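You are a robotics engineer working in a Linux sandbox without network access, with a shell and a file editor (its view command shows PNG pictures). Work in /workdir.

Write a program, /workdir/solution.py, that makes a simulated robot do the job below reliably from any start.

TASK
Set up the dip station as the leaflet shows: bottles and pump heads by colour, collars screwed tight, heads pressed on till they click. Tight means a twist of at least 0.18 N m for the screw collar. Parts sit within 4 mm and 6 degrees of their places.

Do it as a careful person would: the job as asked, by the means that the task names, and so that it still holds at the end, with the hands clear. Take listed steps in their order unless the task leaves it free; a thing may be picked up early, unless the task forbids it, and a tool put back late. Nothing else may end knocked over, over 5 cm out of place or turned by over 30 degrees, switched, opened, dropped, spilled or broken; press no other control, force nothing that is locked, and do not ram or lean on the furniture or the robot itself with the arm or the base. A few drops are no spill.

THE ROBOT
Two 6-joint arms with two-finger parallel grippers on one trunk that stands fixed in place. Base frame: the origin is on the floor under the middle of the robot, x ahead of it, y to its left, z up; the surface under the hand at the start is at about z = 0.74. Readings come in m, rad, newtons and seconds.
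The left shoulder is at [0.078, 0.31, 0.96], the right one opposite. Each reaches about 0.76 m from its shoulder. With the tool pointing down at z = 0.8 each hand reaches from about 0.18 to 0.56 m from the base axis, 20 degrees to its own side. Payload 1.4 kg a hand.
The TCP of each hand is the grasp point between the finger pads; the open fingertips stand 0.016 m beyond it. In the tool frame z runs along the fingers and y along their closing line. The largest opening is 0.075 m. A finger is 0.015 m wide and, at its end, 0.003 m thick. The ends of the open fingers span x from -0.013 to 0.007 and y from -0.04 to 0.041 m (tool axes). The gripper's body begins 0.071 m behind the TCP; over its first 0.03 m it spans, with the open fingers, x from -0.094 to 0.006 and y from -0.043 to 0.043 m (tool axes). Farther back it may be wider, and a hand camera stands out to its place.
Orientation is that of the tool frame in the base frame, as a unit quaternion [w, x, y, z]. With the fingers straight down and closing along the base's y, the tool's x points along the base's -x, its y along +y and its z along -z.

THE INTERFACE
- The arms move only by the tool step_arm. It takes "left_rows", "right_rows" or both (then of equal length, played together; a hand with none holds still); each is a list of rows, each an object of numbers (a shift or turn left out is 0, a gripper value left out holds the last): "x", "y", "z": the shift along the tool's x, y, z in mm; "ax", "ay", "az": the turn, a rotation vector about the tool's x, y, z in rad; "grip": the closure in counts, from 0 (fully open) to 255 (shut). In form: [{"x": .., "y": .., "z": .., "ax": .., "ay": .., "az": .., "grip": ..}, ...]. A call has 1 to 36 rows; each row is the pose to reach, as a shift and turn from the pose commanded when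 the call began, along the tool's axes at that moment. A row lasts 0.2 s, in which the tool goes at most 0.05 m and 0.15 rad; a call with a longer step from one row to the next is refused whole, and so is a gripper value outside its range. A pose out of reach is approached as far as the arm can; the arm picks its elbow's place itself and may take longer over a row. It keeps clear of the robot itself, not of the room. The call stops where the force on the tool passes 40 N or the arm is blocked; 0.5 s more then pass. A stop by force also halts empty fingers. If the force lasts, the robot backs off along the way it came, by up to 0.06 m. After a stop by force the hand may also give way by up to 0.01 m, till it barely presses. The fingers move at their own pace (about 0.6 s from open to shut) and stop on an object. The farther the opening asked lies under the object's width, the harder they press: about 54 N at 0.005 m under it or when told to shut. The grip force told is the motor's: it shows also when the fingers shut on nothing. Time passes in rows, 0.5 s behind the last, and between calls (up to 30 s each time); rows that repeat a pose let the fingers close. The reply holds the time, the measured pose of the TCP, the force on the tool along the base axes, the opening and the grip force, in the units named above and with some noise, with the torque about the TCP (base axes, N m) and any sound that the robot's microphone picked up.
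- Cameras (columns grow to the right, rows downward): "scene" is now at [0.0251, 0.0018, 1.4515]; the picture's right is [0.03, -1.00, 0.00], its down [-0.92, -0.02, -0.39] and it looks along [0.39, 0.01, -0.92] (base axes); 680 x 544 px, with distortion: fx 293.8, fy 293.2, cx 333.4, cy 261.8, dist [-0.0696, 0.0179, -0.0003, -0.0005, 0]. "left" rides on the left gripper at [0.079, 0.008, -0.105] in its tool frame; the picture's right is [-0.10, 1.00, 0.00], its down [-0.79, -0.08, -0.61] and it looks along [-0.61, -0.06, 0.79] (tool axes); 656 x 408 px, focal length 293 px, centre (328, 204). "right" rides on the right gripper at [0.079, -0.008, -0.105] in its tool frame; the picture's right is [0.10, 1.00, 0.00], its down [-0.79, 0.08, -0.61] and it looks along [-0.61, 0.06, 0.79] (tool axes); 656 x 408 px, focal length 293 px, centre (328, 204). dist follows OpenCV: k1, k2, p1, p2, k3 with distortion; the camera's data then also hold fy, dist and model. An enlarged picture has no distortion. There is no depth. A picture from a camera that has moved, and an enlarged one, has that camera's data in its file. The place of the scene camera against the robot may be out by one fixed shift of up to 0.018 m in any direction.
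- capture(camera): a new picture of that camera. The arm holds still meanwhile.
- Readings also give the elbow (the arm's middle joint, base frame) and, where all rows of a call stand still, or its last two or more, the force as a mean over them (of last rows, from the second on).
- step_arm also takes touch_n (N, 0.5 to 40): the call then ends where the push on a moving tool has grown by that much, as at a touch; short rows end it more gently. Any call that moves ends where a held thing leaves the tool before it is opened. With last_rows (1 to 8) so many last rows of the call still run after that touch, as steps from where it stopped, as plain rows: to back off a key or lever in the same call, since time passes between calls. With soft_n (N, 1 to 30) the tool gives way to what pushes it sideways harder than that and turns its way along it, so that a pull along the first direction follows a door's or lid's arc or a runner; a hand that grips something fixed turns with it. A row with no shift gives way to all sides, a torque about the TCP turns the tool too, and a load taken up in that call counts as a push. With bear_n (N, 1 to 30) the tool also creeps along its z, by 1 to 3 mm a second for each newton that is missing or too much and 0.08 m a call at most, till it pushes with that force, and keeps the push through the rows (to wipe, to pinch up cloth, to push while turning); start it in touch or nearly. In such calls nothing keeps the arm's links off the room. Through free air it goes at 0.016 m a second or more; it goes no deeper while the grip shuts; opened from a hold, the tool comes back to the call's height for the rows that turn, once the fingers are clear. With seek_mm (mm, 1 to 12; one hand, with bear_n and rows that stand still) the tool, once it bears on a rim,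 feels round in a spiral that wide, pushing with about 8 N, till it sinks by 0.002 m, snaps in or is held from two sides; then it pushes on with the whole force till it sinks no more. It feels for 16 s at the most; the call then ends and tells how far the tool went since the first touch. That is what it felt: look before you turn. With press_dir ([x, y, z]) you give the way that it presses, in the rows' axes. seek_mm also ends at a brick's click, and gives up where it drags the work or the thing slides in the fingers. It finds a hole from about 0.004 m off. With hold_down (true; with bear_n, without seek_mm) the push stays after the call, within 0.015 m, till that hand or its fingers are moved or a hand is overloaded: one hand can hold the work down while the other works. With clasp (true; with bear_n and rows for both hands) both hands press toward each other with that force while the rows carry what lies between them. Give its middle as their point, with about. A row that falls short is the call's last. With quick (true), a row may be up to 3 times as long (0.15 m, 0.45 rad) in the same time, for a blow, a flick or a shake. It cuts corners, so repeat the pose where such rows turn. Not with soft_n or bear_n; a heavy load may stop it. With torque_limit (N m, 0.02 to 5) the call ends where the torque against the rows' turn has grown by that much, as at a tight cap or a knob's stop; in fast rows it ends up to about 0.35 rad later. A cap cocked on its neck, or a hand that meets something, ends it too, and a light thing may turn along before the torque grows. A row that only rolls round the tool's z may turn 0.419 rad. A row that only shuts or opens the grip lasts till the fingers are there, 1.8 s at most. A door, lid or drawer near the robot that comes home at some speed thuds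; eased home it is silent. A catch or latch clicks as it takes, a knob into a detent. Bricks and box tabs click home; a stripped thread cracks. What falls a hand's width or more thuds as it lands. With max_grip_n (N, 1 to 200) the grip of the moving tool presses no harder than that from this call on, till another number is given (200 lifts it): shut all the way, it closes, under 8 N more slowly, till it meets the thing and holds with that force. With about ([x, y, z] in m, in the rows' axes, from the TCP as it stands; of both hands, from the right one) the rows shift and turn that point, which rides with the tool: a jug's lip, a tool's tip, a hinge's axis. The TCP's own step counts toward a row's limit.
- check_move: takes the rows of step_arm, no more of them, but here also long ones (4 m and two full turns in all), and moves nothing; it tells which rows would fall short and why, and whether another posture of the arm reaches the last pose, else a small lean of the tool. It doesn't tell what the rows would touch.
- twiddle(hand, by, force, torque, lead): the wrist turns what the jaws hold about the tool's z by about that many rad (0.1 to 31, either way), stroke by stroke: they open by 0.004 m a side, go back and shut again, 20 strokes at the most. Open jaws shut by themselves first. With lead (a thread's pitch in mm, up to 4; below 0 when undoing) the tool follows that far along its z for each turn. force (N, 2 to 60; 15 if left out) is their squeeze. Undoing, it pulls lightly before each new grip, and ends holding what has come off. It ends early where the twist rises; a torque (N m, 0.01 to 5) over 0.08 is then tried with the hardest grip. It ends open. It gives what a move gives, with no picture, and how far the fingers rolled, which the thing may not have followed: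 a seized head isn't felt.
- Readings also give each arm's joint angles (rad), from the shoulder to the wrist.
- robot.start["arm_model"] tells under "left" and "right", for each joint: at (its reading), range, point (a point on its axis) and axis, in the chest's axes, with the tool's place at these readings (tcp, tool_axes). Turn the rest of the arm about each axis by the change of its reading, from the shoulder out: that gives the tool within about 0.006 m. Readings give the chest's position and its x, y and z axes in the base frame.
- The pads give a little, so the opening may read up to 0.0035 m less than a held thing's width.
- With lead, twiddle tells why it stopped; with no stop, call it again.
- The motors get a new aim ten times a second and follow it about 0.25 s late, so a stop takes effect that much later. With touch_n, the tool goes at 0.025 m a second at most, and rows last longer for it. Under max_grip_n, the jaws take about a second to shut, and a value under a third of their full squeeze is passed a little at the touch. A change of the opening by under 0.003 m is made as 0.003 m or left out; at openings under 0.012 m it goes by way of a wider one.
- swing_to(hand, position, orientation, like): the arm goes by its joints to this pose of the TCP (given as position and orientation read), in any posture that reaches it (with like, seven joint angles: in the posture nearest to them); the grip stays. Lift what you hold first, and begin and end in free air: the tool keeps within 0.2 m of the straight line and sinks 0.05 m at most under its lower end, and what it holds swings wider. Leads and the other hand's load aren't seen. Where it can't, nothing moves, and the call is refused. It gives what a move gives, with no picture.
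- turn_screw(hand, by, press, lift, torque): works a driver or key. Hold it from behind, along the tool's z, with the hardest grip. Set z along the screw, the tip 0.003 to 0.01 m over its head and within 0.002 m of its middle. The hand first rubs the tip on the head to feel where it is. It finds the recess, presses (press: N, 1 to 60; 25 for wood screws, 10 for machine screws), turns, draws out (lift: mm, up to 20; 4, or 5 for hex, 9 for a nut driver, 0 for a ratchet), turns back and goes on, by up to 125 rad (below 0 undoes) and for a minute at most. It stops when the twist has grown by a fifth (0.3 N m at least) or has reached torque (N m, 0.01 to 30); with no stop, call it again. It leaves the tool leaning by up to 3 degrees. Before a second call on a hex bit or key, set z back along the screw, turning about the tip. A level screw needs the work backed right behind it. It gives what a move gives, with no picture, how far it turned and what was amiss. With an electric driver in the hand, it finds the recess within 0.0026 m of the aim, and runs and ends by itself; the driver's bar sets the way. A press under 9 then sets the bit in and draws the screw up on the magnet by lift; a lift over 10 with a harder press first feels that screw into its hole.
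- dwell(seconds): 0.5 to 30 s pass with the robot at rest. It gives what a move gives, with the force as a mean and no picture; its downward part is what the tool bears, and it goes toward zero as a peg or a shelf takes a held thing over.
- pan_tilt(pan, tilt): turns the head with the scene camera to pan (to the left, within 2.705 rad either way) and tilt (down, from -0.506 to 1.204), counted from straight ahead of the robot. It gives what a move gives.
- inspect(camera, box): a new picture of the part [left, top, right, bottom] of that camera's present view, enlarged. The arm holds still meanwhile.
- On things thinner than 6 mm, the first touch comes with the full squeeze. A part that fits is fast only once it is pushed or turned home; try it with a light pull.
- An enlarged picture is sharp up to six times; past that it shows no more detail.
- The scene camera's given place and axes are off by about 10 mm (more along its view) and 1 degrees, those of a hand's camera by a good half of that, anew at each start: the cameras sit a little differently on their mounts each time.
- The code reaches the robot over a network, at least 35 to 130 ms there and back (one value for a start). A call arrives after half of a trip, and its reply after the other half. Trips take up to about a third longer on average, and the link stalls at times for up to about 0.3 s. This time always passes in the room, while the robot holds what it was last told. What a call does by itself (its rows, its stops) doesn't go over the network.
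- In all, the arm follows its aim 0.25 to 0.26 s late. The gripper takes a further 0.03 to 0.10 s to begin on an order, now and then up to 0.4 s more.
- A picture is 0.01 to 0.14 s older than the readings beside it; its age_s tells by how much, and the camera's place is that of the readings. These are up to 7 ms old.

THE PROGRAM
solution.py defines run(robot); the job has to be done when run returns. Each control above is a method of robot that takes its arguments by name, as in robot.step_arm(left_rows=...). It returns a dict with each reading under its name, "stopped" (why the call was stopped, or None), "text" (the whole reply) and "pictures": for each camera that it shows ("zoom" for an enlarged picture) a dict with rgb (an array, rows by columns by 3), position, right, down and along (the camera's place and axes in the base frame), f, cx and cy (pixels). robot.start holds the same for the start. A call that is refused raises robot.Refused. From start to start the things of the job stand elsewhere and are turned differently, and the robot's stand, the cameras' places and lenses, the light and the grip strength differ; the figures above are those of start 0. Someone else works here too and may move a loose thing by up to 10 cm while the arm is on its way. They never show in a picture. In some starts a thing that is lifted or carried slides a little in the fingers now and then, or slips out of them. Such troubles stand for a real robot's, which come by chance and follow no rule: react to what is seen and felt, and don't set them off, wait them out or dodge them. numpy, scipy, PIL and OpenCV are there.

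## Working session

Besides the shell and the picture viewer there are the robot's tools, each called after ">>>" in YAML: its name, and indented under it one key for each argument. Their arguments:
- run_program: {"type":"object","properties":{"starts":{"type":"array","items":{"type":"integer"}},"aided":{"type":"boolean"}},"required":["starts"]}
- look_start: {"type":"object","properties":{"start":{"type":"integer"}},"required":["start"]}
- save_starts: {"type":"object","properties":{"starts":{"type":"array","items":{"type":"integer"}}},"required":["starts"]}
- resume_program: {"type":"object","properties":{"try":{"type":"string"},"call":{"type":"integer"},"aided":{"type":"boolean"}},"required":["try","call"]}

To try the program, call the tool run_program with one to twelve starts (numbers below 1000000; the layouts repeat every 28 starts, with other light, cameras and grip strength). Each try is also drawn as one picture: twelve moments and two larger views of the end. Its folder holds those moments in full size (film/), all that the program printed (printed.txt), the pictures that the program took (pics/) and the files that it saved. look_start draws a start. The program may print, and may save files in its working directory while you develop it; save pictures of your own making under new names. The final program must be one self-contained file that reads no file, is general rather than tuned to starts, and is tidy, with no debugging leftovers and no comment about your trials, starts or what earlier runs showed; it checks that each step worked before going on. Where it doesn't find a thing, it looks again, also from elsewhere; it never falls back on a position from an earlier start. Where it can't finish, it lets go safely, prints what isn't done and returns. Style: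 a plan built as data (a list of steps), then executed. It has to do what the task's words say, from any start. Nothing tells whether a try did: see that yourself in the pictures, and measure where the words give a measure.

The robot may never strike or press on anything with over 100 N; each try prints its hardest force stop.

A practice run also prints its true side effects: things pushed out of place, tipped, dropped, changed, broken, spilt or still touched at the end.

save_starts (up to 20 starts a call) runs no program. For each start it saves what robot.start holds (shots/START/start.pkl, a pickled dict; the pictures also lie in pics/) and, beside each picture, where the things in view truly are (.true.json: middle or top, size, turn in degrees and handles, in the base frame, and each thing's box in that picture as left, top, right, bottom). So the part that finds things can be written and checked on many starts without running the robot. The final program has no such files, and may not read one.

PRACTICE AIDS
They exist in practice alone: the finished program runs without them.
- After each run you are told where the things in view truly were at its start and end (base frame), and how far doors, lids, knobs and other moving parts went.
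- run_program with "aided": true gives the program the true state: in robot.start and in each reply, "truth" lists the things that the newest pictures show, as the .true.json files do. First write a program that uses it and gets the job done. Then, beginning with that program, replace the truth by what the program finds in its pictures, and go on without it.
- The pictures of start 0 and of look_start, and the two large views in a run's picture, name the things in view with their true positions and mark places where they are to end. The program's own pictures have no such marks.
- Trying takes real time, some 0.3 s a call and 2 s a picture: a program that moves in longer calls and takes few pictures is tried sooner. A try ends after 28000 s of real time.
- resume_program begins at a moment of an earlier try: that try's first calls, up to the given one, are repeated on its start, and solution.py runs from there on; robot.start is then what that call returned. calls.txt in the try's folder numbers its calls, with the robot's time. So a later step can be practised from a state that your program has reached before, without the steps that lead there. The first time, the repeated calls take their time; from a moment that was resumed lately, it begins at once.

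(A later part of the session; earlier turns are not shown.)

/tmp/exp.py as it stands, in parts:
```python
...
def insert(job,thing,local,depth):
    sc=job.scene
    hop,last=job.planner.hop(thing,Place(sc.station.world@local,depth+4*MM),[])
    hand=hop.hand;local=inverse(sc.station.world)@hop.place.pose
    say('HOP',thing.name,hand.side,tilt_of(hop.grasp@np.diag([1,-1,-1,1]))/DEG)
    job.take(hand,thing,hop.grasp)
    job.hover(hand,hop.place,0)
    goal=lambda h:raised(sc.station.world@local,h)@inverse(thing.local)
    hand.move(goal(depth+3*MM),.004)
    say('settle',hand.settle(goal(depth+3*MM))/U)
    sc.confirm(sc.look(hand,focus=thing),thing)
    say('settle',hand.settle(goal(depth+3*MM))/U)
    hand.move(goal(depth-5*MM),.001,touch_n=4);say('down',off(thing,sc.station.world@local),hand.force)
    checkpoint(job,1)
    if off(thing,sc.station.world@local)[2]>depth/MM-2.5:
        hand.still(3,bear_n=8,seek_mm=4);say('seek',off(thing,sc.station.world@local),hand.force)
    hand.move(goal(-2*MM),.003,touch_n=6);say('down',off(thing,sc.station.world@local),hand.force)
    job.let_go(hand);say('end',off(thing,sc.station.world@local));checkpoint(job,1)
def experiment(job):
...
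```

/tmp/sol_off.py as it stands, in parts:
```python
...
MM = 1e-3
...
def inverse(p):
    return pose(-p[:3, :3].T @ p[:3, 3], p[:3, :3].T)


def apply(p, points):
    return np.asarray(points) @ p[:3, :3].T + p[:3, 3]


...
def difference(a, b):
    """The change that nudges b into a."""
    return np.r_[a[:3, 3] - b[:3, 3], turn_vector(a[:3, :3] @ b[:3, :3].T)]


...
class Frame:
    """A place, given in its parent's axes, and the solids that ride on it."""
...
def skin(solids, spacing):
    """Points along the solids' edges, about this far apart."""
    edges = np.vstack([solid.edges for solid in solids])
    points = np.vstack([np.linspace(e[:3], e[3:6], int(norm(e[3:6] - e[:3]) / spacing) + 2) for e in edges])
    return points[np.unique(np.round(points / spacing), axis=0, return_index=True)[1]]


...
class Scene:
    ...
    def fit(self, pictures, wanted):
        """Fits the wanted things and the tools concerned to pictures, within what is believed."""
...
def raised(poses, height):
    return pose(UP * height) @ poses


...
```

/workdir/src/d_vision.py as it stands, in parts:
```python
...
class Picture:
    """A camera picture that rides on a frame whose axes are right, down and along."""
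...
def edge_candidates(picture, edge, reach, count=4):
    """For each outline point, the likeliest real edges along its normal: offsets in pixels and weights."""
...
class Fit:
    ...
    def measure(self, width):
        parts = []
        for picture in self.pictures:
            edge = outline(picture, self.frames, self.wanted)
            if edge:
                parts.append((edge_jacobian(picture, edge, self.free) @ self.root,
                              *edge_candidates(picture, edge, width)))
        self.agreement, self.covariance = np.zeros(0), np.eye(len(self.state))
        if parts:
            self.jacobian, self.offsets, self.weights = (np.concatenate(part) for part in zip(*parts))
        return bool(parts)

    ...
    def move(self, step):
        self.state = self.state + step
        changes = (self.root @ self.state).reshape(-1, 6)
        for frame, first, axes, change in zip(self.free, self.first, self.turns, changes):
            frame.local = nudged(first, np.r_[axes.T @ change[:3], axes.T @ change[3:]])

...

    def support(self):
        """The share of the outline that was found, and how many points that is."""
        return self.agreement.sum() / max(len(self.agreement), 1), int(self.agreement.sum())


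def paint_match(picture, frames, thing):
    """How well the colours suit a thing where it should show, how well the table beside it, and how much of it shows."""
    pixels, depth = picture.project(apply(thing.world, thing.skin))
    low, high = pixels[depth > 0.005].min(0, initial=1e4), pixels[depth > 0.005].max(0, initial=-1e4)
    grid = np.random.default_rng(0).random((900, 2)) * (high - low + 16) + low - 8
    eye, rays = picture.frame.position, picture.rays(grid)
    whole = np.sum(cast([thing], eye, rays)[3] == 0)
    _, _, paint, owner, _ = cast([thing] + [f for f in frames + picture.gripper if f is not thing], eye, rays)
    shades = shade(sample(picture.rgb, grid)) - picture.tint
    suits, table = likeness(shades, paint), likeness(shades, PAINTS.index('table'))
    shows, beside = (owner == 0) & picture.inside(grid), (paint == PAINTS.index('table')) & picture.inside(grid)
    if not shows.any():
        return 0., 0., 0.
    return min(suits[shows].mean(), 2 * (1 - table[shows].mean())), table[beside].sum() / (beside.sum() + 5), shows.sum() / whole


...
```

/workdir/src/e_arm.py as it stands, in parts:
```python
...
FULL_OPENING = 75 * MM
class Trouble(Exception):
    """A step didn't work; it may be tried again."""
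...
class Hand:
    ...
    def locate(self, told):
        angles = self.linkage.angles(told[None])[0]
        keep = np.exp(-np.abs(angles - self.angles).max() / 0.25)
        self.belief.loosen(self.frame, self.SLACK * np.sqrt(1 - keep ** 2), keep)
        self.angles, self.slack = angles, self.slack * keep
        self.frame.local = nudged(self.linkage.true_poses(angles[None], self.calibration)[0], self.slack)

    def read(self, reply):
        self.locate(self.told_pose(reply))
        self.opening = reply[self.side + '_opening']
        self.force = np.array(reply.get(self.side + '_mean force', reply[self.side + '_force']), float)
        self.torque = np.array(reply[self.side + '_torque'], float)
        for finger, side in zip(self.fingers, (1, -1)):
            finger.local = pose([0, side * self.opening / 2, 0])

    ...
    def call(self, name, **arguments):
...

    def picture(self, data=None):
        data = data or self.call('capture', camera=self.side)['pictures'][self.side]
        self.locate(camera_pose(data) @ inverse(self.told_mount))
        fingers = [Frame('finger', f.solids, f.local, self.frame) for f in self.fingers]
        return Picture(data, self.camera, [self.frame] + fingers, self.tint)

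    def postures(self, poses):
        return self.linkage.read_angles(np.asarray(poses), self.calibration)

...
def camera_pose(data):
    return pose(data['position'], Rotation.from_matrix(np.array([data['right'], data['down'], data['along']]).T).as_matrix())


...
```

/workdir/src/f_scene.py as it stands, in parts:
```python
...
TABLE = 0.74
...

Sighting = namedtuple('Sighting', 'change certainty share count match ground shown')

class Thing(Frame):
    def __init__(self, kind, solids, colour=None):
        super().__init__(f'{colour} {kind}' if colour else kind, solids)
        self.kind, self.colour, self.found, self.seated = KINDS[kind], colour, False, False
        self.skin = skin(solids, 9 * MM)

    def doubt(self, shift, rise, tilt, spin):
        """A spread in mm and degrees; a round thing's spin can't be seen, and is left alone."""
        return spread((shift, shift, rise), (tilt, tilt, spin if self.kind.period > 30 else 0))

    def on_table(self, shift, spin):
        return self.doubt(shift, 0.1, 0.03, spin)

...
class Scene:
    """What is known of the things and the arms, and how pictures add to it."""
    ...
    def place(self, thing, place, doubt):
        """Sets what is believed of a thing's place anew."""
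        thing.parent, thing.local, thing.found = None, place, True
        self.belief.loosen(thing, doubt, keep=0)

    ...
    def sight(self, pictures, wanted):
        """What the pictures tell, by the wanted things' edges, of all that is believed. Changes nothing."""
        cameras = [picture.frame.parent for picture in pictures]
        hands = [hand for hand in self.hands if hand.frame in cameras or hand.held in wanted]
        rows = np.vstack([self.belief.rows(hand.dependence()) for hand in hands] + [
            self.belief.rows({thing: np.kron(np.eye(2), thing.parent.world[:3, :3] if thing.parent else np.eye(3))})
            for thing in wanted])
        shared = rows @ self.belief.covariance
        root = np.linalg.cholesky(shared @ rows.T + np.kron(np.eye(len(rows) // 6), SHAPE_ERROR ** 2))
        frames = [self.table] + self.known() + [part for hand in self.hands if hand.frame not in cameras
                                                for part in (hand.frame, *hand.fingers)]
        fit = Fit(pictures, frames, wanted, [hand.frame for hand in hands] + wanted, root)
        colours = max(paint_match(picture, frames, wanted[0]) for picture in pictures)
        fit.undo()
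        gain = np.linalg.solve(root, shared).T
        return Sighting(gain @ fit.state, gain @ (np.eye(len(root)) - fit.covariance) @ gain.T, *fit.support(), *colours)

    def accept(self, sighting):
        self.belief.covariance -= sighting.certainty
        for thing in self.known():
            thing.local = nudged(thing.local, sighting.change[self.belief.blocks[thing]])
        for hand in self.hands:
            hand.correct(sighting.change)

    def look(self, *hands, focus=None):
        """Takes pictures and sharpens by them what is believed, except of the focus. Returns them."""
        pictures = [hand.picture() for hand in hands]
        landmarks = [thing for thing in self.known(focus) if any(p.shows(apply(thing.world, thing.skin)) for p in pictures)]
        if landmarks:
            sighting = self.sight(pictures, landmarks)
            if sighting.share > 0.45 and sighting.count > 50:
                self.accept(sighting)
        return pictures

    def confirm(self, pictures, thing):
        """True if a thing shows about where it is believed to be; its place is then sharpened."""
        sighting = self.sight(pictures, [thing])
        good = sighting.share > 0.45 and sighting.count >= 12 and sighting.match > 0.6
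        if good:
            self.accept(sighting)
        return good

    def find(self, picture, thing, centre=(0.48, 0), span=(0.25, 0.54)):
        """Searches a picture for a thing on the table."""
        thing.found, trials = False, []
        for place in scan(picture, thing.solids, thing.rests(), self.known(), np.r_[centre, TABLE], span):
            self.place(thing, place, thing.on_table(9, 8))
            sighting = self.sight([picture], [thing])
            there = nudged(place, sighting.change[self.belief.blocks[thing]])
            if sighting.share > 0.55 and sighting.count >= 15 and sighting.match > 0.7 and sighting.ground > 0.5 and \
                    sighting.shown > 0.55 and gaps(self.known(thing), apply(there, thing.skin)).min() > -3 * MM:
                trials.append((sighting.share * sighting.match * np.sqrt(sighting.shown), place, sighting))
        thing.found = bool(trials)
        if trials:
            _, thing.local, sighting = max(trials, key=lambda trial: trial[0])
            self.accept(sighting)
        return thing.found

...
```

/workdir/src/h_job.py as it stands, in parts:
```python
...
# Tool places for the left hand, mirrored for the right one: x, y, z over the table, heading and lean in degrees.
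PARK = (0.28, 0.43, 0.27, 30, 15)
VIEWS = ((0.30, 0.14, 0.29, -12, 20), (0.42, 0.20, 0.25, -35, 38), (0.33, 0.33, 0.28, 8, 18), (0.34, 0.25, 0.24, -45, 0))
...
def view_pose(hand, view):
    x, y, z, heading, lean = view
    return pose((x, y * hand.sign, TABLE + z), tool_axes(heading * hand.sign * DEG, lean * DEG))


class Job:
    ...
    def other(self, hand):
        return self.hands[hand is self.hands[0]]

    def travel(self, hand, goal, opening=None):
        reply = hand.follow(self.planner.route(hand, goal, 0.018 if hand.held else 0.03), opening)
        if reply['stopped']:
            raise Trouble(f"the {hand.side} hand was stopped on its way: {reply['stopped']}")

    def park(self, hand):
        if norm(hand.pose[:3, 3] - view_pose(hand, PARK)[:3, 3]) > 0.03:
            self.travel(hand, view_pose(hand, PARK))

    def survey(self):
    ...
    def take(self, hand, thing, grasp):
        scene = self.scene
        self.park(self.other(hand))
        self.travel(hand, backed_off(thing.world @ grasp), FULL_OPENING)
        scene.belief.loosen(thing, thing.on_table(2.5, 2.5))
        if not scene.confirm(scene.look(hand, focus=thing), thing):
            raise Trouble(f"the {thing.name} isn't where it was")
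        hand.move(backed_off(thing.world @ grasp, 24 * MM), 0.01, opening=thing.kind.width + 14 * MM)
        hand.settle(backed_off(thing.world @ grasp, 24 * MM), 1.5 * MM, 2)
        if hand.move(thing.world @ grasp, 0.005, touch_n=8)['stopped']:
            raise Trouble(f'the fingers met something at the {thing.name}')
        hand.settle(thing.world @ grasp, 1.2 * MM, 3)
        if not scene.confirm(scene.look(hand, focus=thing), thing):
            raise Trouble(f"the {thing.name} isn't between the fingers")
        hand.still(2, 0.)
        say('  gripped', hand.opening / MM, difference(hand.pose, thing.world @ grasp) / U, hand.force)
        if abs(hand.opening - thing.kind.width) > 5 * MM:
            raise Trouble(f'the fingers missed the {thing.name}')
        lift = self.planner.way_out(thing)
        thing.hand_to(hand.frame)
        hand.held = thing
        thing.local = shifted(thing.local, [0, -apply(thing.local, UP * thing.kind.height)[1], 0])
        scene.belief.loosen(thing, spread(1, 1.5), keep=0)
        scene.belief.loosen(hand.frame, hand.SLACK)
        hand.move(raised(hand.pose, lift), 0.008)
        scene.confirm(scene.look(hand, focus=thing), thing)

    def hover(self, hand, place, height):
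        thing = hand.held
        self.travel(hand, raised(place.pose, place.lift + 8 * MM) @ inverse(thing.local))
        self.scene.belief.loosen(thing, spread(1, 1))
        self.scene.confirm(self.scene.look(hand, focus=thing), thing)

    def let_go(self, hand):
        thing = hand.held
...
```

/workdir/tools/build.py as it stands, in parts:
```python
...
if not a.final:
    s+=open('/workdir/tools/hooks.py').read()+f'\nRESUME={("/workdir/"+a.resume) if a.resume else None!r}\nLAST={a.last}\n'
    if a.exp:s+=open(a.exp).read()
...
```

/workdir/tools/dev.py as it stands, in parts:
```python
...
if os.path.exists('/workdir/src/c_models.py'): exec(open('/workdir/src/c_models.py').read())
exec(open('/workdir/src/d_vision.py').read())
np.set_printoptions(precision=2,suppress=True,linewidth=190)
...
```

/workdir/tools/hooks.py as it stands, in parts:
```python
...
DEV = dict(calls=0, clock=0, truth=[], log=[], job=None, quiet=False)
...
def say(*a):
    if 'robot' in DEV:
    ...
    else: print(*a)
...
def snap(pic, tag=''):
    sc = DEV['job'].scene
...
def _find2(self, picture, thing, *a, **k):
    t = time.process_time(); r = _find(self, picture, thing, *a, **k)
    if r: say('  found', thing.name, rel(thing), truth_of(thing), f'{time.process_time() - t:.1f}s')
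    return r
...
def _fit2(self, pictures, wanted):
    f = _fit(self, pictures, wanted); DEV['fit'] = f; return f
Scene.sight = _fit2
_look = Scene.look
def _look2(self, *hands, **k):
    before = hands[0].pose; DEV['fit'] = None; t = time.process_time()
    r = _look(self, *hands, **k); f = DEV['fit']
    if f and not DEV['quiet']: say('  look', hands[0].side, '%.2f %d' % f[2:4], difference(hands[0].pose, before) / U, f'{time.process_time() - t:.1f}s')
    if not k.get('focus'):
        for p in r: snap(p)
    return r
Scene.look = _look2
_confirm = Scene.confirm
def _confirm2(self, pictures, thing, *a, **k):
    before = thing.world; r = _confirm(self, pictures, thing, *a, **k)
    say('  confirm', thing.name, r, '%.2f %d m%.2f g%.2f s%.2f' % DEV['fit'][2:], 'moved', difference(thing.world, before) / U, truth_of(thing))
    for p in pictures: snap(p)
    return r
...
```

View /workdir/view/a.png

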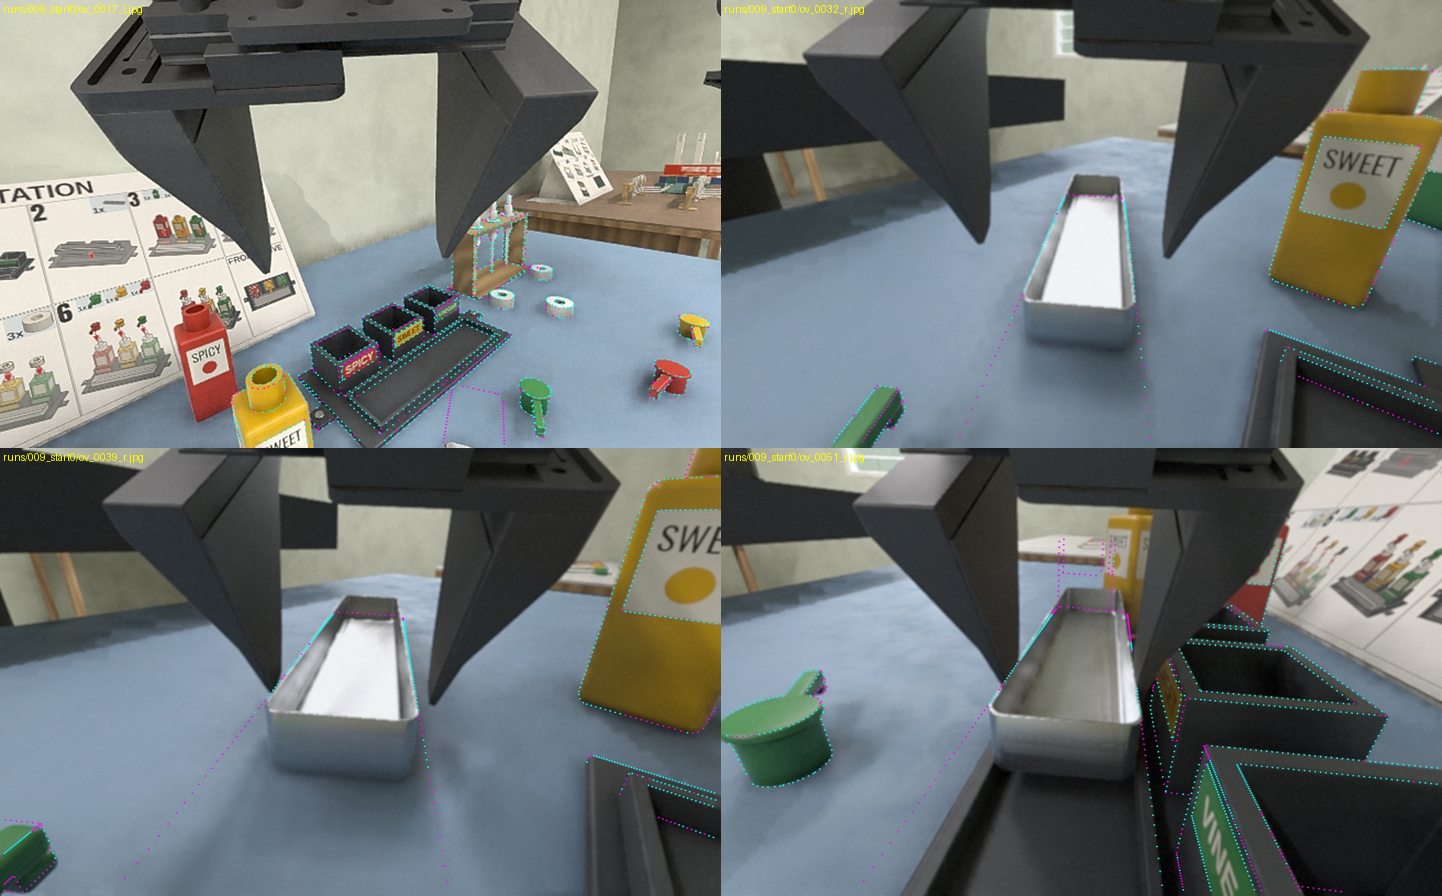

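```bash
cd /workdir && python - <<'EOF'
p='src/d_vision.py';s=open(p).read()
i=s.index('    def support(self');j=s.index('def paint_match')
s=s[:i]+'''    def support(self, frame=None):
        """The share of the outline (of one frame, or of all) that was found, and how many points that is."""
        found = self.agreement[[frame in (None, owner) for owner in self.owner]]
        return found.sum() / max(len(found), 1), int(found.sum())

    def weakest(self):
        """The share of the outline that was found, counted for the level shift of the last frame that it backs least."""
        if not len(self.owner):
            return 0.
        pull = np.linalg.solve(self.root.T, self.jacobian.T)[-6:-4] * MM
        found, whole = (pull * self.agreement) @ pull.T, pull @ pull.T
        return np.linalg.eigvals(np.linalg.solve(whole + 1e-3 * np.eye(2), found)).real.min()


'''+s[j:]
s=s.replace('''                              *edge_candidates(picture, edge, width)))
        self.agreement, self.covariance = np.zeros(0), np.eye(len(self.state))
        if parts:
            self.jacobian, self.offsets, self.weights = (np.concatenate(part) for part in zip(*parts))''','''                              *edge_candidates(picture, edge, width), edge['owner']))
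        self.owner, self.agreement, self.covariance = [], np.zeros(0), np.eye(len(self.state))
        if parts:
            self.jacobian, self.offsets, self.weights, self.owner = (np.concatenate(part) for part in zip(*parts))''')
open(p,'w').write(s)
p='src/f_scene.py';s=open(p).read()
s=s.replace("'change certainty share count match ground shown'","'change certainty share count weakest match ground shown missing'")
s=s.replace('''        return Sighting(gain @ fit.state, gain @ (np.eye(len(root)) - fit.covariance) @ gain.T, *fit.support(), *colours)
''','''        missing = [thing for thing in wanted if fit.support(thing)[0] < 0.35 and list(fit.owner).count(thing) > 15]
        return Sighting(gain @ fit.state, gain @ (np.eye(len(root)) - fit.covariance) @ gain.T, *fit.support(),
                        fit.weakest(), *colours, missing)
''')
s=s.replace('''    def look(self, *hands, focus=None):
        """Takes pictures and sharpens by them what is believed, except of the focus. Returns them."""
        pictures = [hand.picture() for hand in hands]
''','''    def look(self, hand, focus=None, zoom=None):
        """Takes a picture, enlarged round a point if one is given, and sharpens by it all but the focus."""
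        pictures = [hand.picture(zoom)]
''').replace('''                self.accept(sighting)
        return pictures
''','''                self.accept(sighting)
                for thing in sighting.missing:
                    if thing.loose and zoom is None:
                        self.find_again(pictures[0], thing)
        return pictures
''')
s=s.replace('''    def find(self, picture''','''    def find_again(self, picture, thing):
        """Searches round the place of a thing that doesn't show there. It keeps that place if it isn't found."""
        before = thing.world
        if self.find(picture, thing, before[:2, 3], (0.12, 0.12)):
            return True
        self.place(thing, before, thing.on_table(1.5, 1.5))
        return False

    def find(self, picture''')
s=s.replace("if sighting.share > 0.55 and sighting.count >= 15 and sighting.match > 0.7 and sighting.ground > 0.5 and \\\n                    sighting.shown > 0.55 and","if sighting.share > 0.55 and sighting.weakest > 0.35 and sighting.count >= 15 and sighting.match > 0.7 and \\\n                    sighting.ground > 0.5 and sighting.shown > (0.8 if thing is self.pan else 0.55) and")
s=s.replace('''        self.skin = skin(solids, 9 * MM)
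''','''        self.skin = skin(solids, 9 * MM)

    @property
    def loose(self):
        """Whether it lies on the table, free to be moved."""
        return len(self.kind.headings) > 0 and not self.seated and not self.parent and \\
            apply(self.world, self.skin)[:, 2].min() < TABLE + 3 * MM
''')
open(p,'w').write(s)
p='src/e_arm.py';s=open(p).read()
i=s.index('    def picture(self');j=s.index('    def postures(')
s=s[:i]+'''    def picture(self, zoom=None):
        """A new picture; round a point to zoom on, it is enlarged till a pixel there is under half a millimetre."""
        if zoom is None:
            data = self.call('capture', camera=self.side)['pictures'][self.side]
        else:
            lens = self.robot.start['pictures'][self.side]
            size, point = np.array(lens['rgb'].shape[1::-1]), apply(inverse(self.camera.world), zoom)
            half = size / 2 * np.clip(0.45 * MM * lens['f'] / point[2], 0.2, 1)
            middle = np.clip(point[:2] / point[2] * lens['f'] + [lens['cx'], lens['cy']], half, size - half)
            data = self.call('inspect', camera=self.side, box=[int(v) for v in (*middle - half, *middle + half)])['pictures']['zoom']
        self.locate(camera_pose(data) @ inverse(self.told_mount))
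        fingers = [Frame('finger', f.solids, f.local, self.frame) for f in self.fingers]
        return Picture(data, self.camera, [self.frame] + fingers, self.tint)

'''+s[j:]
open(p,'w').write(s)
p='src/h_job.py';s=open(p).read()
s=s.replace("PARK = (0.28, 0.43, 0.27, 30, 15)","PARK = (0.46, 0.37, 0.27, -55, 45)")
s=s.replace('''            self.travel(hand, view_pose(hand, PARK))
''','''            self.travel(hand, view_pose(hand, PARK), FULL_OPENING)
            self.scene.look(hand)
''')
s=s.replace('''        hand.move(raised(hand.pose, lift), 0.008)
''','''        hand.move(raised(hand.pose, lift), 0.008)
        scene.look(self.other(hand), focus=thing)
''')
s=s.replace('''        self.scene.confirm(self.scene.look(hand, focus=thing), thing)

    def let_go''','''        self.watch(hand, thing)

    def watch(self, hand, thing):
        """Looks at a thing with the hand at work and, enlarged, with the other one."""
        middle = apply(thing.world, thing.skin.mean(0))
        return self.scene.confirm(self.scene.look(hand, thing) + self.scene.look(self.other(hand), thing, middle), thing)

    def let_go''')
s=s.replace('''        if not scene.confirm(scene.look(hand, focus=thing), thing):
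            raise Trouble(f"the {thing.name} isn't where it was")''','''        pictures = scene.look(hand, focus=thing)
        if not scene.confirm(pictures, thing):
            scene.find_again(pictures[0], thing)
            raise Trouble(f"the {thing.name} isn't where it was")''')
open(p,'w').write(s)
p='tools/hooks.py';s=open(p).read()
i=s.index('def _look2');j=s.index('Scene.look = _look2')
s=s[:i]+'''def _look2(self, hand, focus=None, zoom=None):
    before = hand.pose; DEV['fits'] = []; t = time.process_time()
    r = _look(self, hand, focus, zoom)
    for f in DEV['fits'][:1]: say('  look', hand.side, 'zoom' if zoom is not None else '', '%.2f %d' % f[2:4], difference(hand.pose, before) / U, [m.name for m in f.missing] or '', f'{time.process_time() - t:.1f}s')
    if not focus: snap(r[0])
    return r
'''+s[j:]
s=s.replace("DEV['fit'] = f; return f","DEV['fit'] = f; DEV.setdefault('fits', []).append(f); return f").replace("'%.2f %d m%.2f g%.2f s%.2f' % DEV['fit'][2:]","'%.2f %d w%.2f m%.2f g%.2f s%.2f' % DEV['fit'][2:8]")
s=s.replace("if r: say('  found', thing.name,","if r: say('  found', thing.name, '%.2f %d w%.2f m%.2f g%.2f s%.2f' % DEV['accepted'][2:8],")
s=s.replace("_confirm = Scene.confirm","_accept = Scene.accept\ndef _accept2(self, s): DEV['accepted'] = s; _accept(self, s)\nScene.accept = _accept2\n_confirm = Scene.confirm")
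open(p,'w').write(s)
p='/tmp/exp.py';s=open(p).read()
s=s.replace("sc.confirm(sc.look(hand,focus=thing),thing)","job.watch(hand,thing)").replace("job.let_go(hand);","thing.seated=True;job.let_go(hand);job.watch(hand,thing);")
open(p,'w').write(s)
EOF
python tools/build.py --exp /tmp/exp.py --last 1
```

```text
1422 lines
```

>>> run_program:
  starts: [0]
  aided: true

```text
start 0: the program ran to its end; ended at 127 s after 100 calls; force stops 0; side effects: none; picture: runs/010_start0/film.png
truly, at the start (base frame, m): drip pan middle [0.38, 0.172, 0.752], turned -61.0 degrees; red dip bottle middle [0.68, 0.226, 0.801], turned -93.0 degrees; pump middle [0.628, -0.24, 0.826], turned -90.0 degrees; yellow dip bottle middle [0.525, 0.213, 0.801], turned -97.0 degrees; pump middle [0.628, -0.3, 0.826], turned -90.0 degrees; green dip bottle middle [0.627, 0.407, 0.801], turned -46.0 degrees; pump middle [0.628, -0.36, 0.826], turned -90.0 degrees; screw collar middle [0.56, -0.216, 0.749], turned -94.0 degrees; red pump head middle [0.343, -0.15, 0.752], turned 172.0 degrees; screw collar middle [0.484, -0.251, 0.749], turned -95.0 degrees; yellow pump head middle [0.335, -0.29, 0.752], turned -168.0 degrees; screw collar middle [0.56, -0.371, 0.749], turned -85.0 degrees; green pump head middle [0.42, -0.017, 0.752], turned -151.0 degrees
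truly, at the end (base frame, m): drip pan middle [0.54, 0.009, 0.763], turned -90.0 degrees; red dip bottle middle [0.68, 0.226, 0.801], turned -93.0 degrees; pump middle [0.628, -0.24, 0.826], turned -90.0 degrees; yellow dip bottle middle [0.608, 0.0, 0.807], turned 179.0 degrees; pump middle [0.628, -0.3, 0.826], turned -90.0 degrees; green dip bottle middle [0.627, 0.407, 0.801], turned -46.0 degrees; screw collar middle [0.56, -0.216, 0.749], turned -94.0 degrees; red pump head middle [0.343, -0.15, 0.752], turned 172.0 degrees; screw collar middle [0.484, -0.251, 0.749], turned -95.0 degrees; yellow pump head middle [0.335, -0.29, 0.752], turned -168.0 degrees; screw collar middle [0.56, -0.371, 0.749], turned -85.0 degrees; green pump head middle [0.42, -0.017, 0.752], turned -151.0 degrees; leaflet middle [0.848, 0.251, 0.873], turned -87.0 degrees
EXC Trouble('no grasp takes the red bottle to its place')
```

```bash
cd /workdir; grep -v "  look" runs/010_start0/log.txt | sed -e 's/the force on the tool changed by.*//' | cut -c1-200
```

```text
[0 0s] STEP 0 survey
[16 17s]   found station 0.76 415 w0.70 m0.92 g0.88 s0.92 [0. 0. 0. 0. 0. 0.]  0.8s
[16 17s]   found rack 0.71 103 w0.71 m0.87 g0.72 s0.69 [  19.7 -298.9   -0.    -0.     0.     0.1]  0.6s
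[16 17s]   found yellow bottle 0.89 93 w0.88 m0.76 g0.89 s0.88 [-81.2 212.2  -0.   -0.    0.   -7.4] err [ 1.8 -0.8 -0. ] yaw -0.4 tilt 0 0.6s
[16 17s]   found green bottle 0.91 117 w0.89 m0.89 g0.94 s1.00 [ 20.3 405.4  -0.    0.    0.   44.4] err [ 1.3 -1.6 -0. ] yaw 0.4 tilt 0 0.5s
[16 17s]   found collar 0.97 30 w0.94 m0.97 g0.96 s1.00 [ -46.5 -215.2   -0.    -0.     0.    -0.9] err [1.5 0.8 0. ] yaw 3.1 tilt 0 0.2s
[16 17s]   found collar 0.94 34 w0.87 m0.98 g0.97 s1.00 [-122.2 -251.9    0.    -0.     0.    -1. ] err [ 1.8 -0.9  0. ] yaw 4.0 tilt 0 0.2s
[16 17s]   found collar 0.90 27 w0.81 m0.96 g0.96 s1.00 [ -46.7 -370.2    0.    -0.     0.    -1. ] err [1.3 0.8 0. ] yaw -6.0 tilt 0 0.2s
[16 17s]   found red head 0.87 54 w0.84 m0.96 g0.88 s1.00 [-264.5 -167.6    0.    -0.     0.   -97.9] err [ 2.7 -1.4  0. ] yaw 0.1 tilt 0 0.4s
[16 17s]   found yellow head 0.90 47 w0.85 m0.85 g0.90 s1.00 [-266.9 -308.1    0.    -0.     0.   -77.9] err [ 2.7 -2.1  0. ] yaw 0.1 tilt 0 0.5s
[16 17s]   found green head 0.91 48 w0.85 m0.93 g0.94 s1.00 [-177.5  -31.9   -0.    -0.     0.   -60.8] err [ 2.5 -0.6 -0. ] yaw 0.2 tilt 0 0.5s
[18 24s]   found red bottle 0.89 116 w0.88 m0.91 g0.82 s0.99 [ 72.2 226.1  -0.    0.    0.   85.6] err [ 0.2  0.1 -0. ] yaw -1.4 tilt 0 0.6s
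[22 33s]   found pan 0.90 104 w0.72 m1.00 g0.98 s1.00 [-226.2  170.3   -0.     0.     0.    28.8] err [ 1.8 -1.7 -0.3] yaw -0.2 tilt 0 0.6s
[32 50s] STEP 1 x
[32 50s] HOP pan right 29.99999999999999
[34 55s]   confirm pan True 0.84 117 w0.90 m1.00 g0.94 s0.61 moved [ 0.6  0.6  0.  -0.  -0.  -0.4] err [ 0.7  0.3 -0.4] yaw -0.7 tilt 0
[42 63s]   confirm pan True 0.84 195 w0.90 m1.00 g0.96 s0.29 moved [ 3. -4.  0.  0.  0.  0.] err [ 3.3 -3.8 -0.4] yaw -0.6 tilt 0
[43 64s]   gripped 49.3 [-6.8  4.5 -4.8 -0.7 -0.1  0.1] [ 0.8  1.  -0.6]
[46 66s]   confirm pan True 0.84 185 w0.81 m1.00 g0.94 s0.30 moved [-0.8  1.1  1.1  0.5 -1.2  0.6] err [ 3.5 -3.4 -0.4] yaw -0.0 tilt 1
[49 71s]    robot: left  ['4.00 times; it has an f, cx and cy of its own']
[49 71s]   confirm pan True 0.74 355 w0.55 m1.00 g0.93 s0.29 moved [ 0.1 -0.3 -1.2 -0.9  1.2 -0.5] err [ 1.1 -7.1 -1.7] yaw -0.4 tilt 1
[54 76s] settle [-0.   0.4 -0.5 -0.   0.   0.2]
[56 76s]    robot: left  ['4.00 times; it has an f, cx and cy of its own']
[56 76s]   confirm pan True 0.75 349 w0.48 m1.00 g0.92 s0.28 moved [ 0.1 -0.9 -0.2 -0.2  0.  -0.1] err [ 0.2 -8.3 -2.1] yaw -0.2 tilt 0
[61 81s] settle [-1.7 -1.4 -1.1  0.1  0.3  0.1]
[62 84s]    robot: right stopped in row 9 (right hand): 
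[62 84s] down [ 0.1  1.9  5.4  0.6  0.2 -0.2] [-4.5 -1.  -0.9]
[63 85s]    robot: right stopped in row 2 (right hand): 
[63 85s] down [ 0.2  1.3  4.8  0.6  0.3 -0.1] [-2.4 -1.   1.4]
[67 89s]   confirm pan True 0.79 128 w0.02 m1.00 g0.95 s0.42 moved [ 1.2  0.  -1.9  1.1  0.1 -0.4] err [ 0.7 -7.4 -2.2] yaw -0.6 tilt 2
[69 89s]    robot: left  ['4.00 times; it has an f, cx and cy of its own']
[69 89s]   confirm pan True 0.82 281 w0.72 m1.00 g0.96 s0.43 moved [ 0.   0.8 -0.   0.2 -0.  -0.1] err [ 0.8 -6.3 -2.2] yaw -0.6 tilt 2
[69 89s] end [ 0.6  3.   4.3  1.7  0.5 -0.6]
[69 89s] HOP yellow bottle right 59.99999999999998
[71 92s]   confirm yellow bottle True 0.93 219 w0.92 m0.88 g0.77 s0.97 moved [-0.7  0.5 -0.   0.  -0.  -0.2] err [-0.6  0.9 -0.1] yaw 0.2 tilt 0
[74 96s]   confirm yellow bottle True 0.75 241 w0.64 m0.87 g0.70 s1.00 moved [ 0.2  0.2 -0.  -0.  -0.   0.2] err [-0.4  1.1 -0.2] yaw 0.4 tilt 0
[75 98s]   gripped 45.900000000000006 [ 0.1 -3.2  0.3 -0.  -0.  -0.7] [-3.8 -3.8  0.9]
[78 99s]   confirm yellow bottle True 0.64 197 w0.39 m0.86 g0.67 s1.00 moved [ 0.6  4.8  1.6  1.6  0.3 -3.1] err [1.6 3.4 0.3] yaw -3.1 tilt 2
[81 107s]    robot: left  ['4.13 times; it has an f, cx and cy of its own']
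[81 107s]   confirm yellow bottle True 0.59 401 w0.63 m0.87 g0.46 s1.00 moved [-0.7  0.6  0.4 -0.3  1.6  3. ] err [4.4 1.1 0.3] yaw 0.0 tilt 2
[87 114s] settle [ 0.3 -0.7 -0.3 -0.2  0.  -0.3]
[89 114s]    robot: left  ['4.16 times; it has an f, cx and cy of its own']
[89 114s]   confirm yellow bottle False 0.32 221 w0.06 m0.86 g0.44 s1.00 moved [0. 0. 0. 0. 0. 0.] err [4.6 1.  0.9] yaw 0.2 tilt 0
[92 117s] settle [ 0.   0.1 -0.7 -0.2 -0.   0.4]
[93 120s] down [ 1.6  0.6 36.9  0.1 -0.3 -0.1] [-0.8 -0.3 -0.6]
[94 123s] down [ 2.5  2.2  0.6  0.2 -0.4 -0.1] [ 0.2 -1.   1.1]
[98 127s]   confirm yellow bottle True 0.94 187 w0.94 m0.85 g0.00 s0.62 moved [-3.5 -3.6 -2.8 -0.6  1.5 -0.3] err [ 1.1  0.7 -0.7] yaw 0.8 tilt 0
[100 127s]    robot: left  ['4.21 times; it has an f, cx and cy of its own']
[100 127s]   confirm yellow bottle True 0.83 443 w0.73 m0.86 g0.00 s0.61 moved [-0.3 -0.5 -0.2 -0.2  0.1 -0.7] err [ 1.   0.3 -0.7] yaw 0.1 tilt 0
[100 127s] end [ 0.7  0.2  0.5 -0.1  0.3 -0.9]
[100 127s] Traceback (most recent call last):
  File "solution.py", line 1391, in run
    if 'experiment' in _G: experiment(job)
                           ~~~~~~~~~~^^^^^
  File "solution.py", line 1421, in experiment
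    insert(job,sc.bottles[c],pose(np.array([0,POCKET_Y[job.order.index(c)],PLATE_TOP])*MM),40*MM)
    ~~~~~~^^^^^^^^^^^^^^^^^^^^^^^^^^^^^^^^^^^^^^^^^^^^^^^^^^^^^^^^^^^^^^^^^^^^^^^^^^^^^^^^^^^^^^^
  File "solution.py", line 1401, in insert
    hop,last=job.planner.hop(thing,Place(sc.station.world@local,depth+4*MM),[])
             ~~~~~~~~~~~~~~~^^^^^^^^^^^^^^^^^^^^^^^^^^^^^^^^^^^^^^^^^^^^^^^^^^^
  File "solution.py", line 1133, in hop
    raise Trouble(f'no grasp takes the {thing.name} to its place')
<run_path>.Trouble: no grasp takes the red bottle to its place

[100 127s] END
```

```bash
cd /workdir && ls && ls src tools runs && wc -l src/*.py tools/*.py && cat tools/build.py && cat src/a_math.py src/b_solid.py
```

```text
pics
runs
shots
solution.py
src
start0
tools
view
runs:
001_start0
003_start11
004_start0
004_start8
005_start0
006_start0
006_start8
007_start0
007_start3
007_start8
008_start0
009_start0
010_start0

src:
a_math.py
b_solid.py
c_models.py
d_vision.py
e_arm.py
f_scene.py
g_plan.py
h_job.py

tools:
base.py
build.py
dev.py
hooks.py
kin.py
mont.py
offline.py
par.json
shapes.py
world.py
   82 src/a_math.py
  132 src/b_solid.py
   78 src/c_models.py
  317 src/d_vision.py
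  259 src/e_arm.py
  166 src/f_scene.py
  141 src/g_plan.py
  116 src/h_job.py
   31 tools/base.py
    8 tools/build.py
   70 tools/dev.py
  103 tools/hooks.py
   34 tools/kin.py
   15 tools/mont.py
    9 tools/offline.py
   60 tools/shapes.py
   26 tools/world.py
 1647 total
import sys,glob,argparse
p=argparse.ArgumentParser();p.add_argument('--final',action='store_true');p.add_argument('--resume');p.add_argument('--last',type=int,default=999);p.add_argument('--exp');p.add_argument('--out',default='/workdir/solution.py')
a=p.parse_args()
s=''.join(open(f).read() for f in sorted(glob.glob('/workdir/src/*.py')))
if not a.final:
    s+=open('/workdir/tools/hooks.py').read()+f'\nRESUME={("/workdir/"+a.resume) if a.resume else None!r}\nLAST={a.last}\n'
    if a.exp:s+=open(a.exp).read()
compile(s,'solution.py','exec');open(a.out,'w').write(s);print(len(s.split('\n')),'lines')
from collections import namedtuple
from itertools import permutations

import cv2
import numpy as np
from scipy.linalg import block_diag
from scipy.ndimage import distance_transform_edt
from scipy.spatial import ConvexHull
from scipy.spatial.transform import Rotation

MM = 1e-3
DEG = np.pi / 180
UP = np.array([0., 0., 1.])


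# ---------------------------------------------------------------- poses

def turn(vector):
    return Rotation.from_rotvec(np.asarray(vector, float)).as_matrix()


def turn_vector(matrix):
    return Rotation.from_matrix(matrix).as_rotvec()


def pose(position=(0, 0, 0), axes=None):
    out = np.eye(4)
    out[:3, 3] = position
    if axes is not None:
        out[:3, :3] = axes
    return out


def upright(position, yaw=0.):
    return pose(position, turn(UP * yaw))


def inverse(p):
    return pose(-p[:3, :3].T @ p[:3, 3], p[:3, :3].T)


def apply(p, points):
    return np.asarray(points) @ p[:3, :3].T + p[:3, 3]


def nudged(p, change):
    """A pose shifted by change[:3] and turned about its own origin by change[3:] (outer axes)."""
    return pose(p[:3, 3] + change[:3], turn(change[3:]) @ p[:3, :3])


def shifted(p, shift):
    return pose(p[:3, 3] + shift, p[:3, :3])


def difference(a, b):
    """The change that nudges b into a."""
    return np.r_[a[:3, 3] - b[:3, 3], turn_vector(a[:3, :3] @ b[:3, :3].T)]


def tool_axes(heading, lean):
    """Fingers pointing down, leaning out by `lean` toward `heading`, closing along a level line."""
    return turn(UP * heading) @ turn([0, -lean, 0]) @ np.diag([-1., 1., -1.])


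def yaw_of(p):
    return np.arctan2(p[1, 0] - p[0, 1], p[0, 0] + p[1, 1])


def tilt_of(p):
    return np.arccos(np.clip(p[2, 2], -1, 1))


def wrap(angle, period=2 * np.pi):
    return (angle + period / 2) % period - period / 2


def norm(v):
    return np.linalg.norm(v, axis=-1)


def unit(v):
    return v / np.maximum(norm(v), 1e-12)[..., None]


# ---------------------------------------------------------------- shapes

PAINTS = ('any', 'hole', 'table', 'finger', 'black', 'red', 'yellow', 'green', 'white', 'wood', 'steel')
TELLING = range(PAINTS.index('black'), len(PAINTS))


class Solid:
    """A convex piece of one paint, from its corner points in mm. Its edges are looked for unless mute."""

    def __init__(self, points, paint, mute=False):
        points = np.asarray(points, float) * MM
        hull = ConvexHull(points)
        self.points = points[hull.vertices]
        self.paint, self.mute = PAINTS.index(paint), mute
        _, first = np.unique(np.round(hull.equations * [1e4, 1e4, 1e4, 1e5]), axis=0, return_index=True)
        self.planes = hull.equations[first]
        self.low, self.high = points.min(0), points.max(0)
        self.centre = (self.low + self.high) / 2
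        self.radius = norm(points - self.centre).max()
        face = np.repeat(np.arange(len(hull.simplices)), 3)
        other = hull.neighbors.ravel()
        ends = np.stack([np.roll(hull.simplices, -k, 1).ravel() for k in (1, 2)], 1)
        left, right = hull.equations[face, :3], hull.equations[other, :3]
        keep = (face < other) & (np.sum(left * right, 1) < 1 - 1e-7)
        self.edges = np.hstack([points[ends[:, 0]], points[ends[:, 1]], left, right])[keep]


def box(x, y, z, paint, **options):
    return Solid([(a, b, c) for a in x for b in y for c in z], paint, **options)


def lathe(profile, paint, sides=24, at=(0, 0), **options):
    """A round piece from (radius, height) pairs."""
    angles = np.arange(sides) * 2 * np.pi / sides
    grow = 2 / (1 + np.cos(np.pi / sides))
    return Solid([(at[0] + grow * r * np.cos(a), at[1] + grow * r * np.sin(a), z)
                  for r, z in profile for a in angles], paint, **options)


def rounded_box(x, y, z, radius, paint, bevel=True, **options):
    """A box with round upright edges and, with bevel, round level ones too."""
    steps = np.radians([0, 30, 60, 90])
    points = []
    for sx, cx in ((-1, x[0] + radius), (1, x[1] - radius)):
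        for sy, cy in ((-1, y[0] + radius), (1, y[1] - radius)):
            for sz, cz in ((-1, z[0] + radius), (1, z[1] - radius)):
                rings = [(np.cos(b), np.sin(b)) for b in steps] if bevel else [(1, 1)]
                points += [(cx + sx * radius * r * np.cos(a), cy + sy * radius * r * np.sin(a), cz + sz * radius * h)
                           for r, h in rings for a in steps]
    return Solid(np.unique(np.round(points, 6), axis=0), paint, **options)


def walls(x, y, z, thickness, paint, **options):
    """Four walls whose outer faces span x and y."""
    return [box((x[0], x[0] + thickness), y, z, paint, **options), box((x[1] - thickness, x[1]), y, z, paint, **options),
            box(x, (y[0], y[0] + thickness), z, paint, **options), box(x, (y[1] - thickness, y[1]), z, paint, **options)]


class Frame:
    """A place, given in its parent's axes, and the solids that ride on it."""

    def __init__(self, name, solids=(), local=None, parent=None):
        self.name, self.solids, self.parent = name, list(solids), parent
        self.local = np.eye(4) if local is None else local

    @property
    def world(self):
        return self.local if self.parent is None else self.parent.world @ self.local

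    @property
    def position(self):
        return self.world[:3, 3]

    def chain(self):
        return [self] + (self.parent.chain() if self.parent else [])

    def hand_to(self, parent):
        world = self.world
        self.parent = parent
        self.local = world if parent is None else inverse(parent.world) @ world


def cast(frames, eye, rays):
    """What each unit ray from the eye meets first: distance, normal, paint, frame and solid numbers."""
    count = len(rays)
    distance, normal = np.full(count, np.inf), np.zeros((count, 3))
    paint, owner, piece = np.zeros(count, int), np.full(count, -1), np.full(count, -1)
    for i, frame in enumerate(frames):
        world = frame.world
        origin, local = apply(inverse(world), eye), rays @ world[:3, :3]
        for j, solid in enumerate(frame.solids):
            to_centre = solid.centre - origin
            gap = to_centre @ to_centre - solid.radius ** 2
            near = np.flatnonzero(local @ to_centre > np.sqrt(gap)) if gap > 0 else np.arange(count)
            if not len(near):
                continue
            height = solid.planes[:, :3] @ origin + solid.planes[:, 3]
            slope = local[near] @ solid.planes[:, :3].T
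            slope[np.abs(slope) < 1e-12] = 1e-12
            along = -height / slope
            entries = np.where(slope < 0, along, -np.inf)
            face = entries.argmax(1)
            enter = entries[np.arange(len(near)), face]
            hit = (enter > 0) & (enter <= np.where(slope > 0, along, np.inf).min(1)) & (enter < distance[near] - 1e-7)
            near = near[hit]
            distance[near], normal[near] = enter[hit], solid.planes[face[hit], :3] @ world[:3, :3].T
            paint[near], owner[near], piece[near] = solid.paint, i, j
    return distance, normal, paint, owner, piece


def gaps(frames, points, cap=0.06):
    """How far each point is from the nearest solid at least, up to a cap."""
    out = np.full(len(points), cap)
    for frame in frames:
        local = apply(inverse(frame.world), points)
        low, high = np.min([s.low for s in frame.solids], 0), np.max([s.high for s in frame.solids], 0)
        close = np.flatnonzero(np.all((local > low - cap) & (local < high + cap), 1))
        local = local[close]
        for solid in frame.solids:
            near = np.all((local > solid.low - cap) & (local < solid.high + cap), 1)
            gap = (local[near] @ solid.planes[:, :3].T + solid.planes[:, 3]).max(1)
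            out[close[near]] = np.minimum(out[close[near]], gap)
    return out


def skin(solids, spacing):
    """Points along the solids' edges, about this far apart."""
    edges = np.vstack([solid.edges for solid in solids])
    points = np.vstack([np.linspace(e[:3], e[3:6], int(norm(e[3:6] - e[:3]) / spacing) + 2) for e in edges])
    return points[np.unique(np.round(points / spacing), axis=0, return_index=True)[1]]
```

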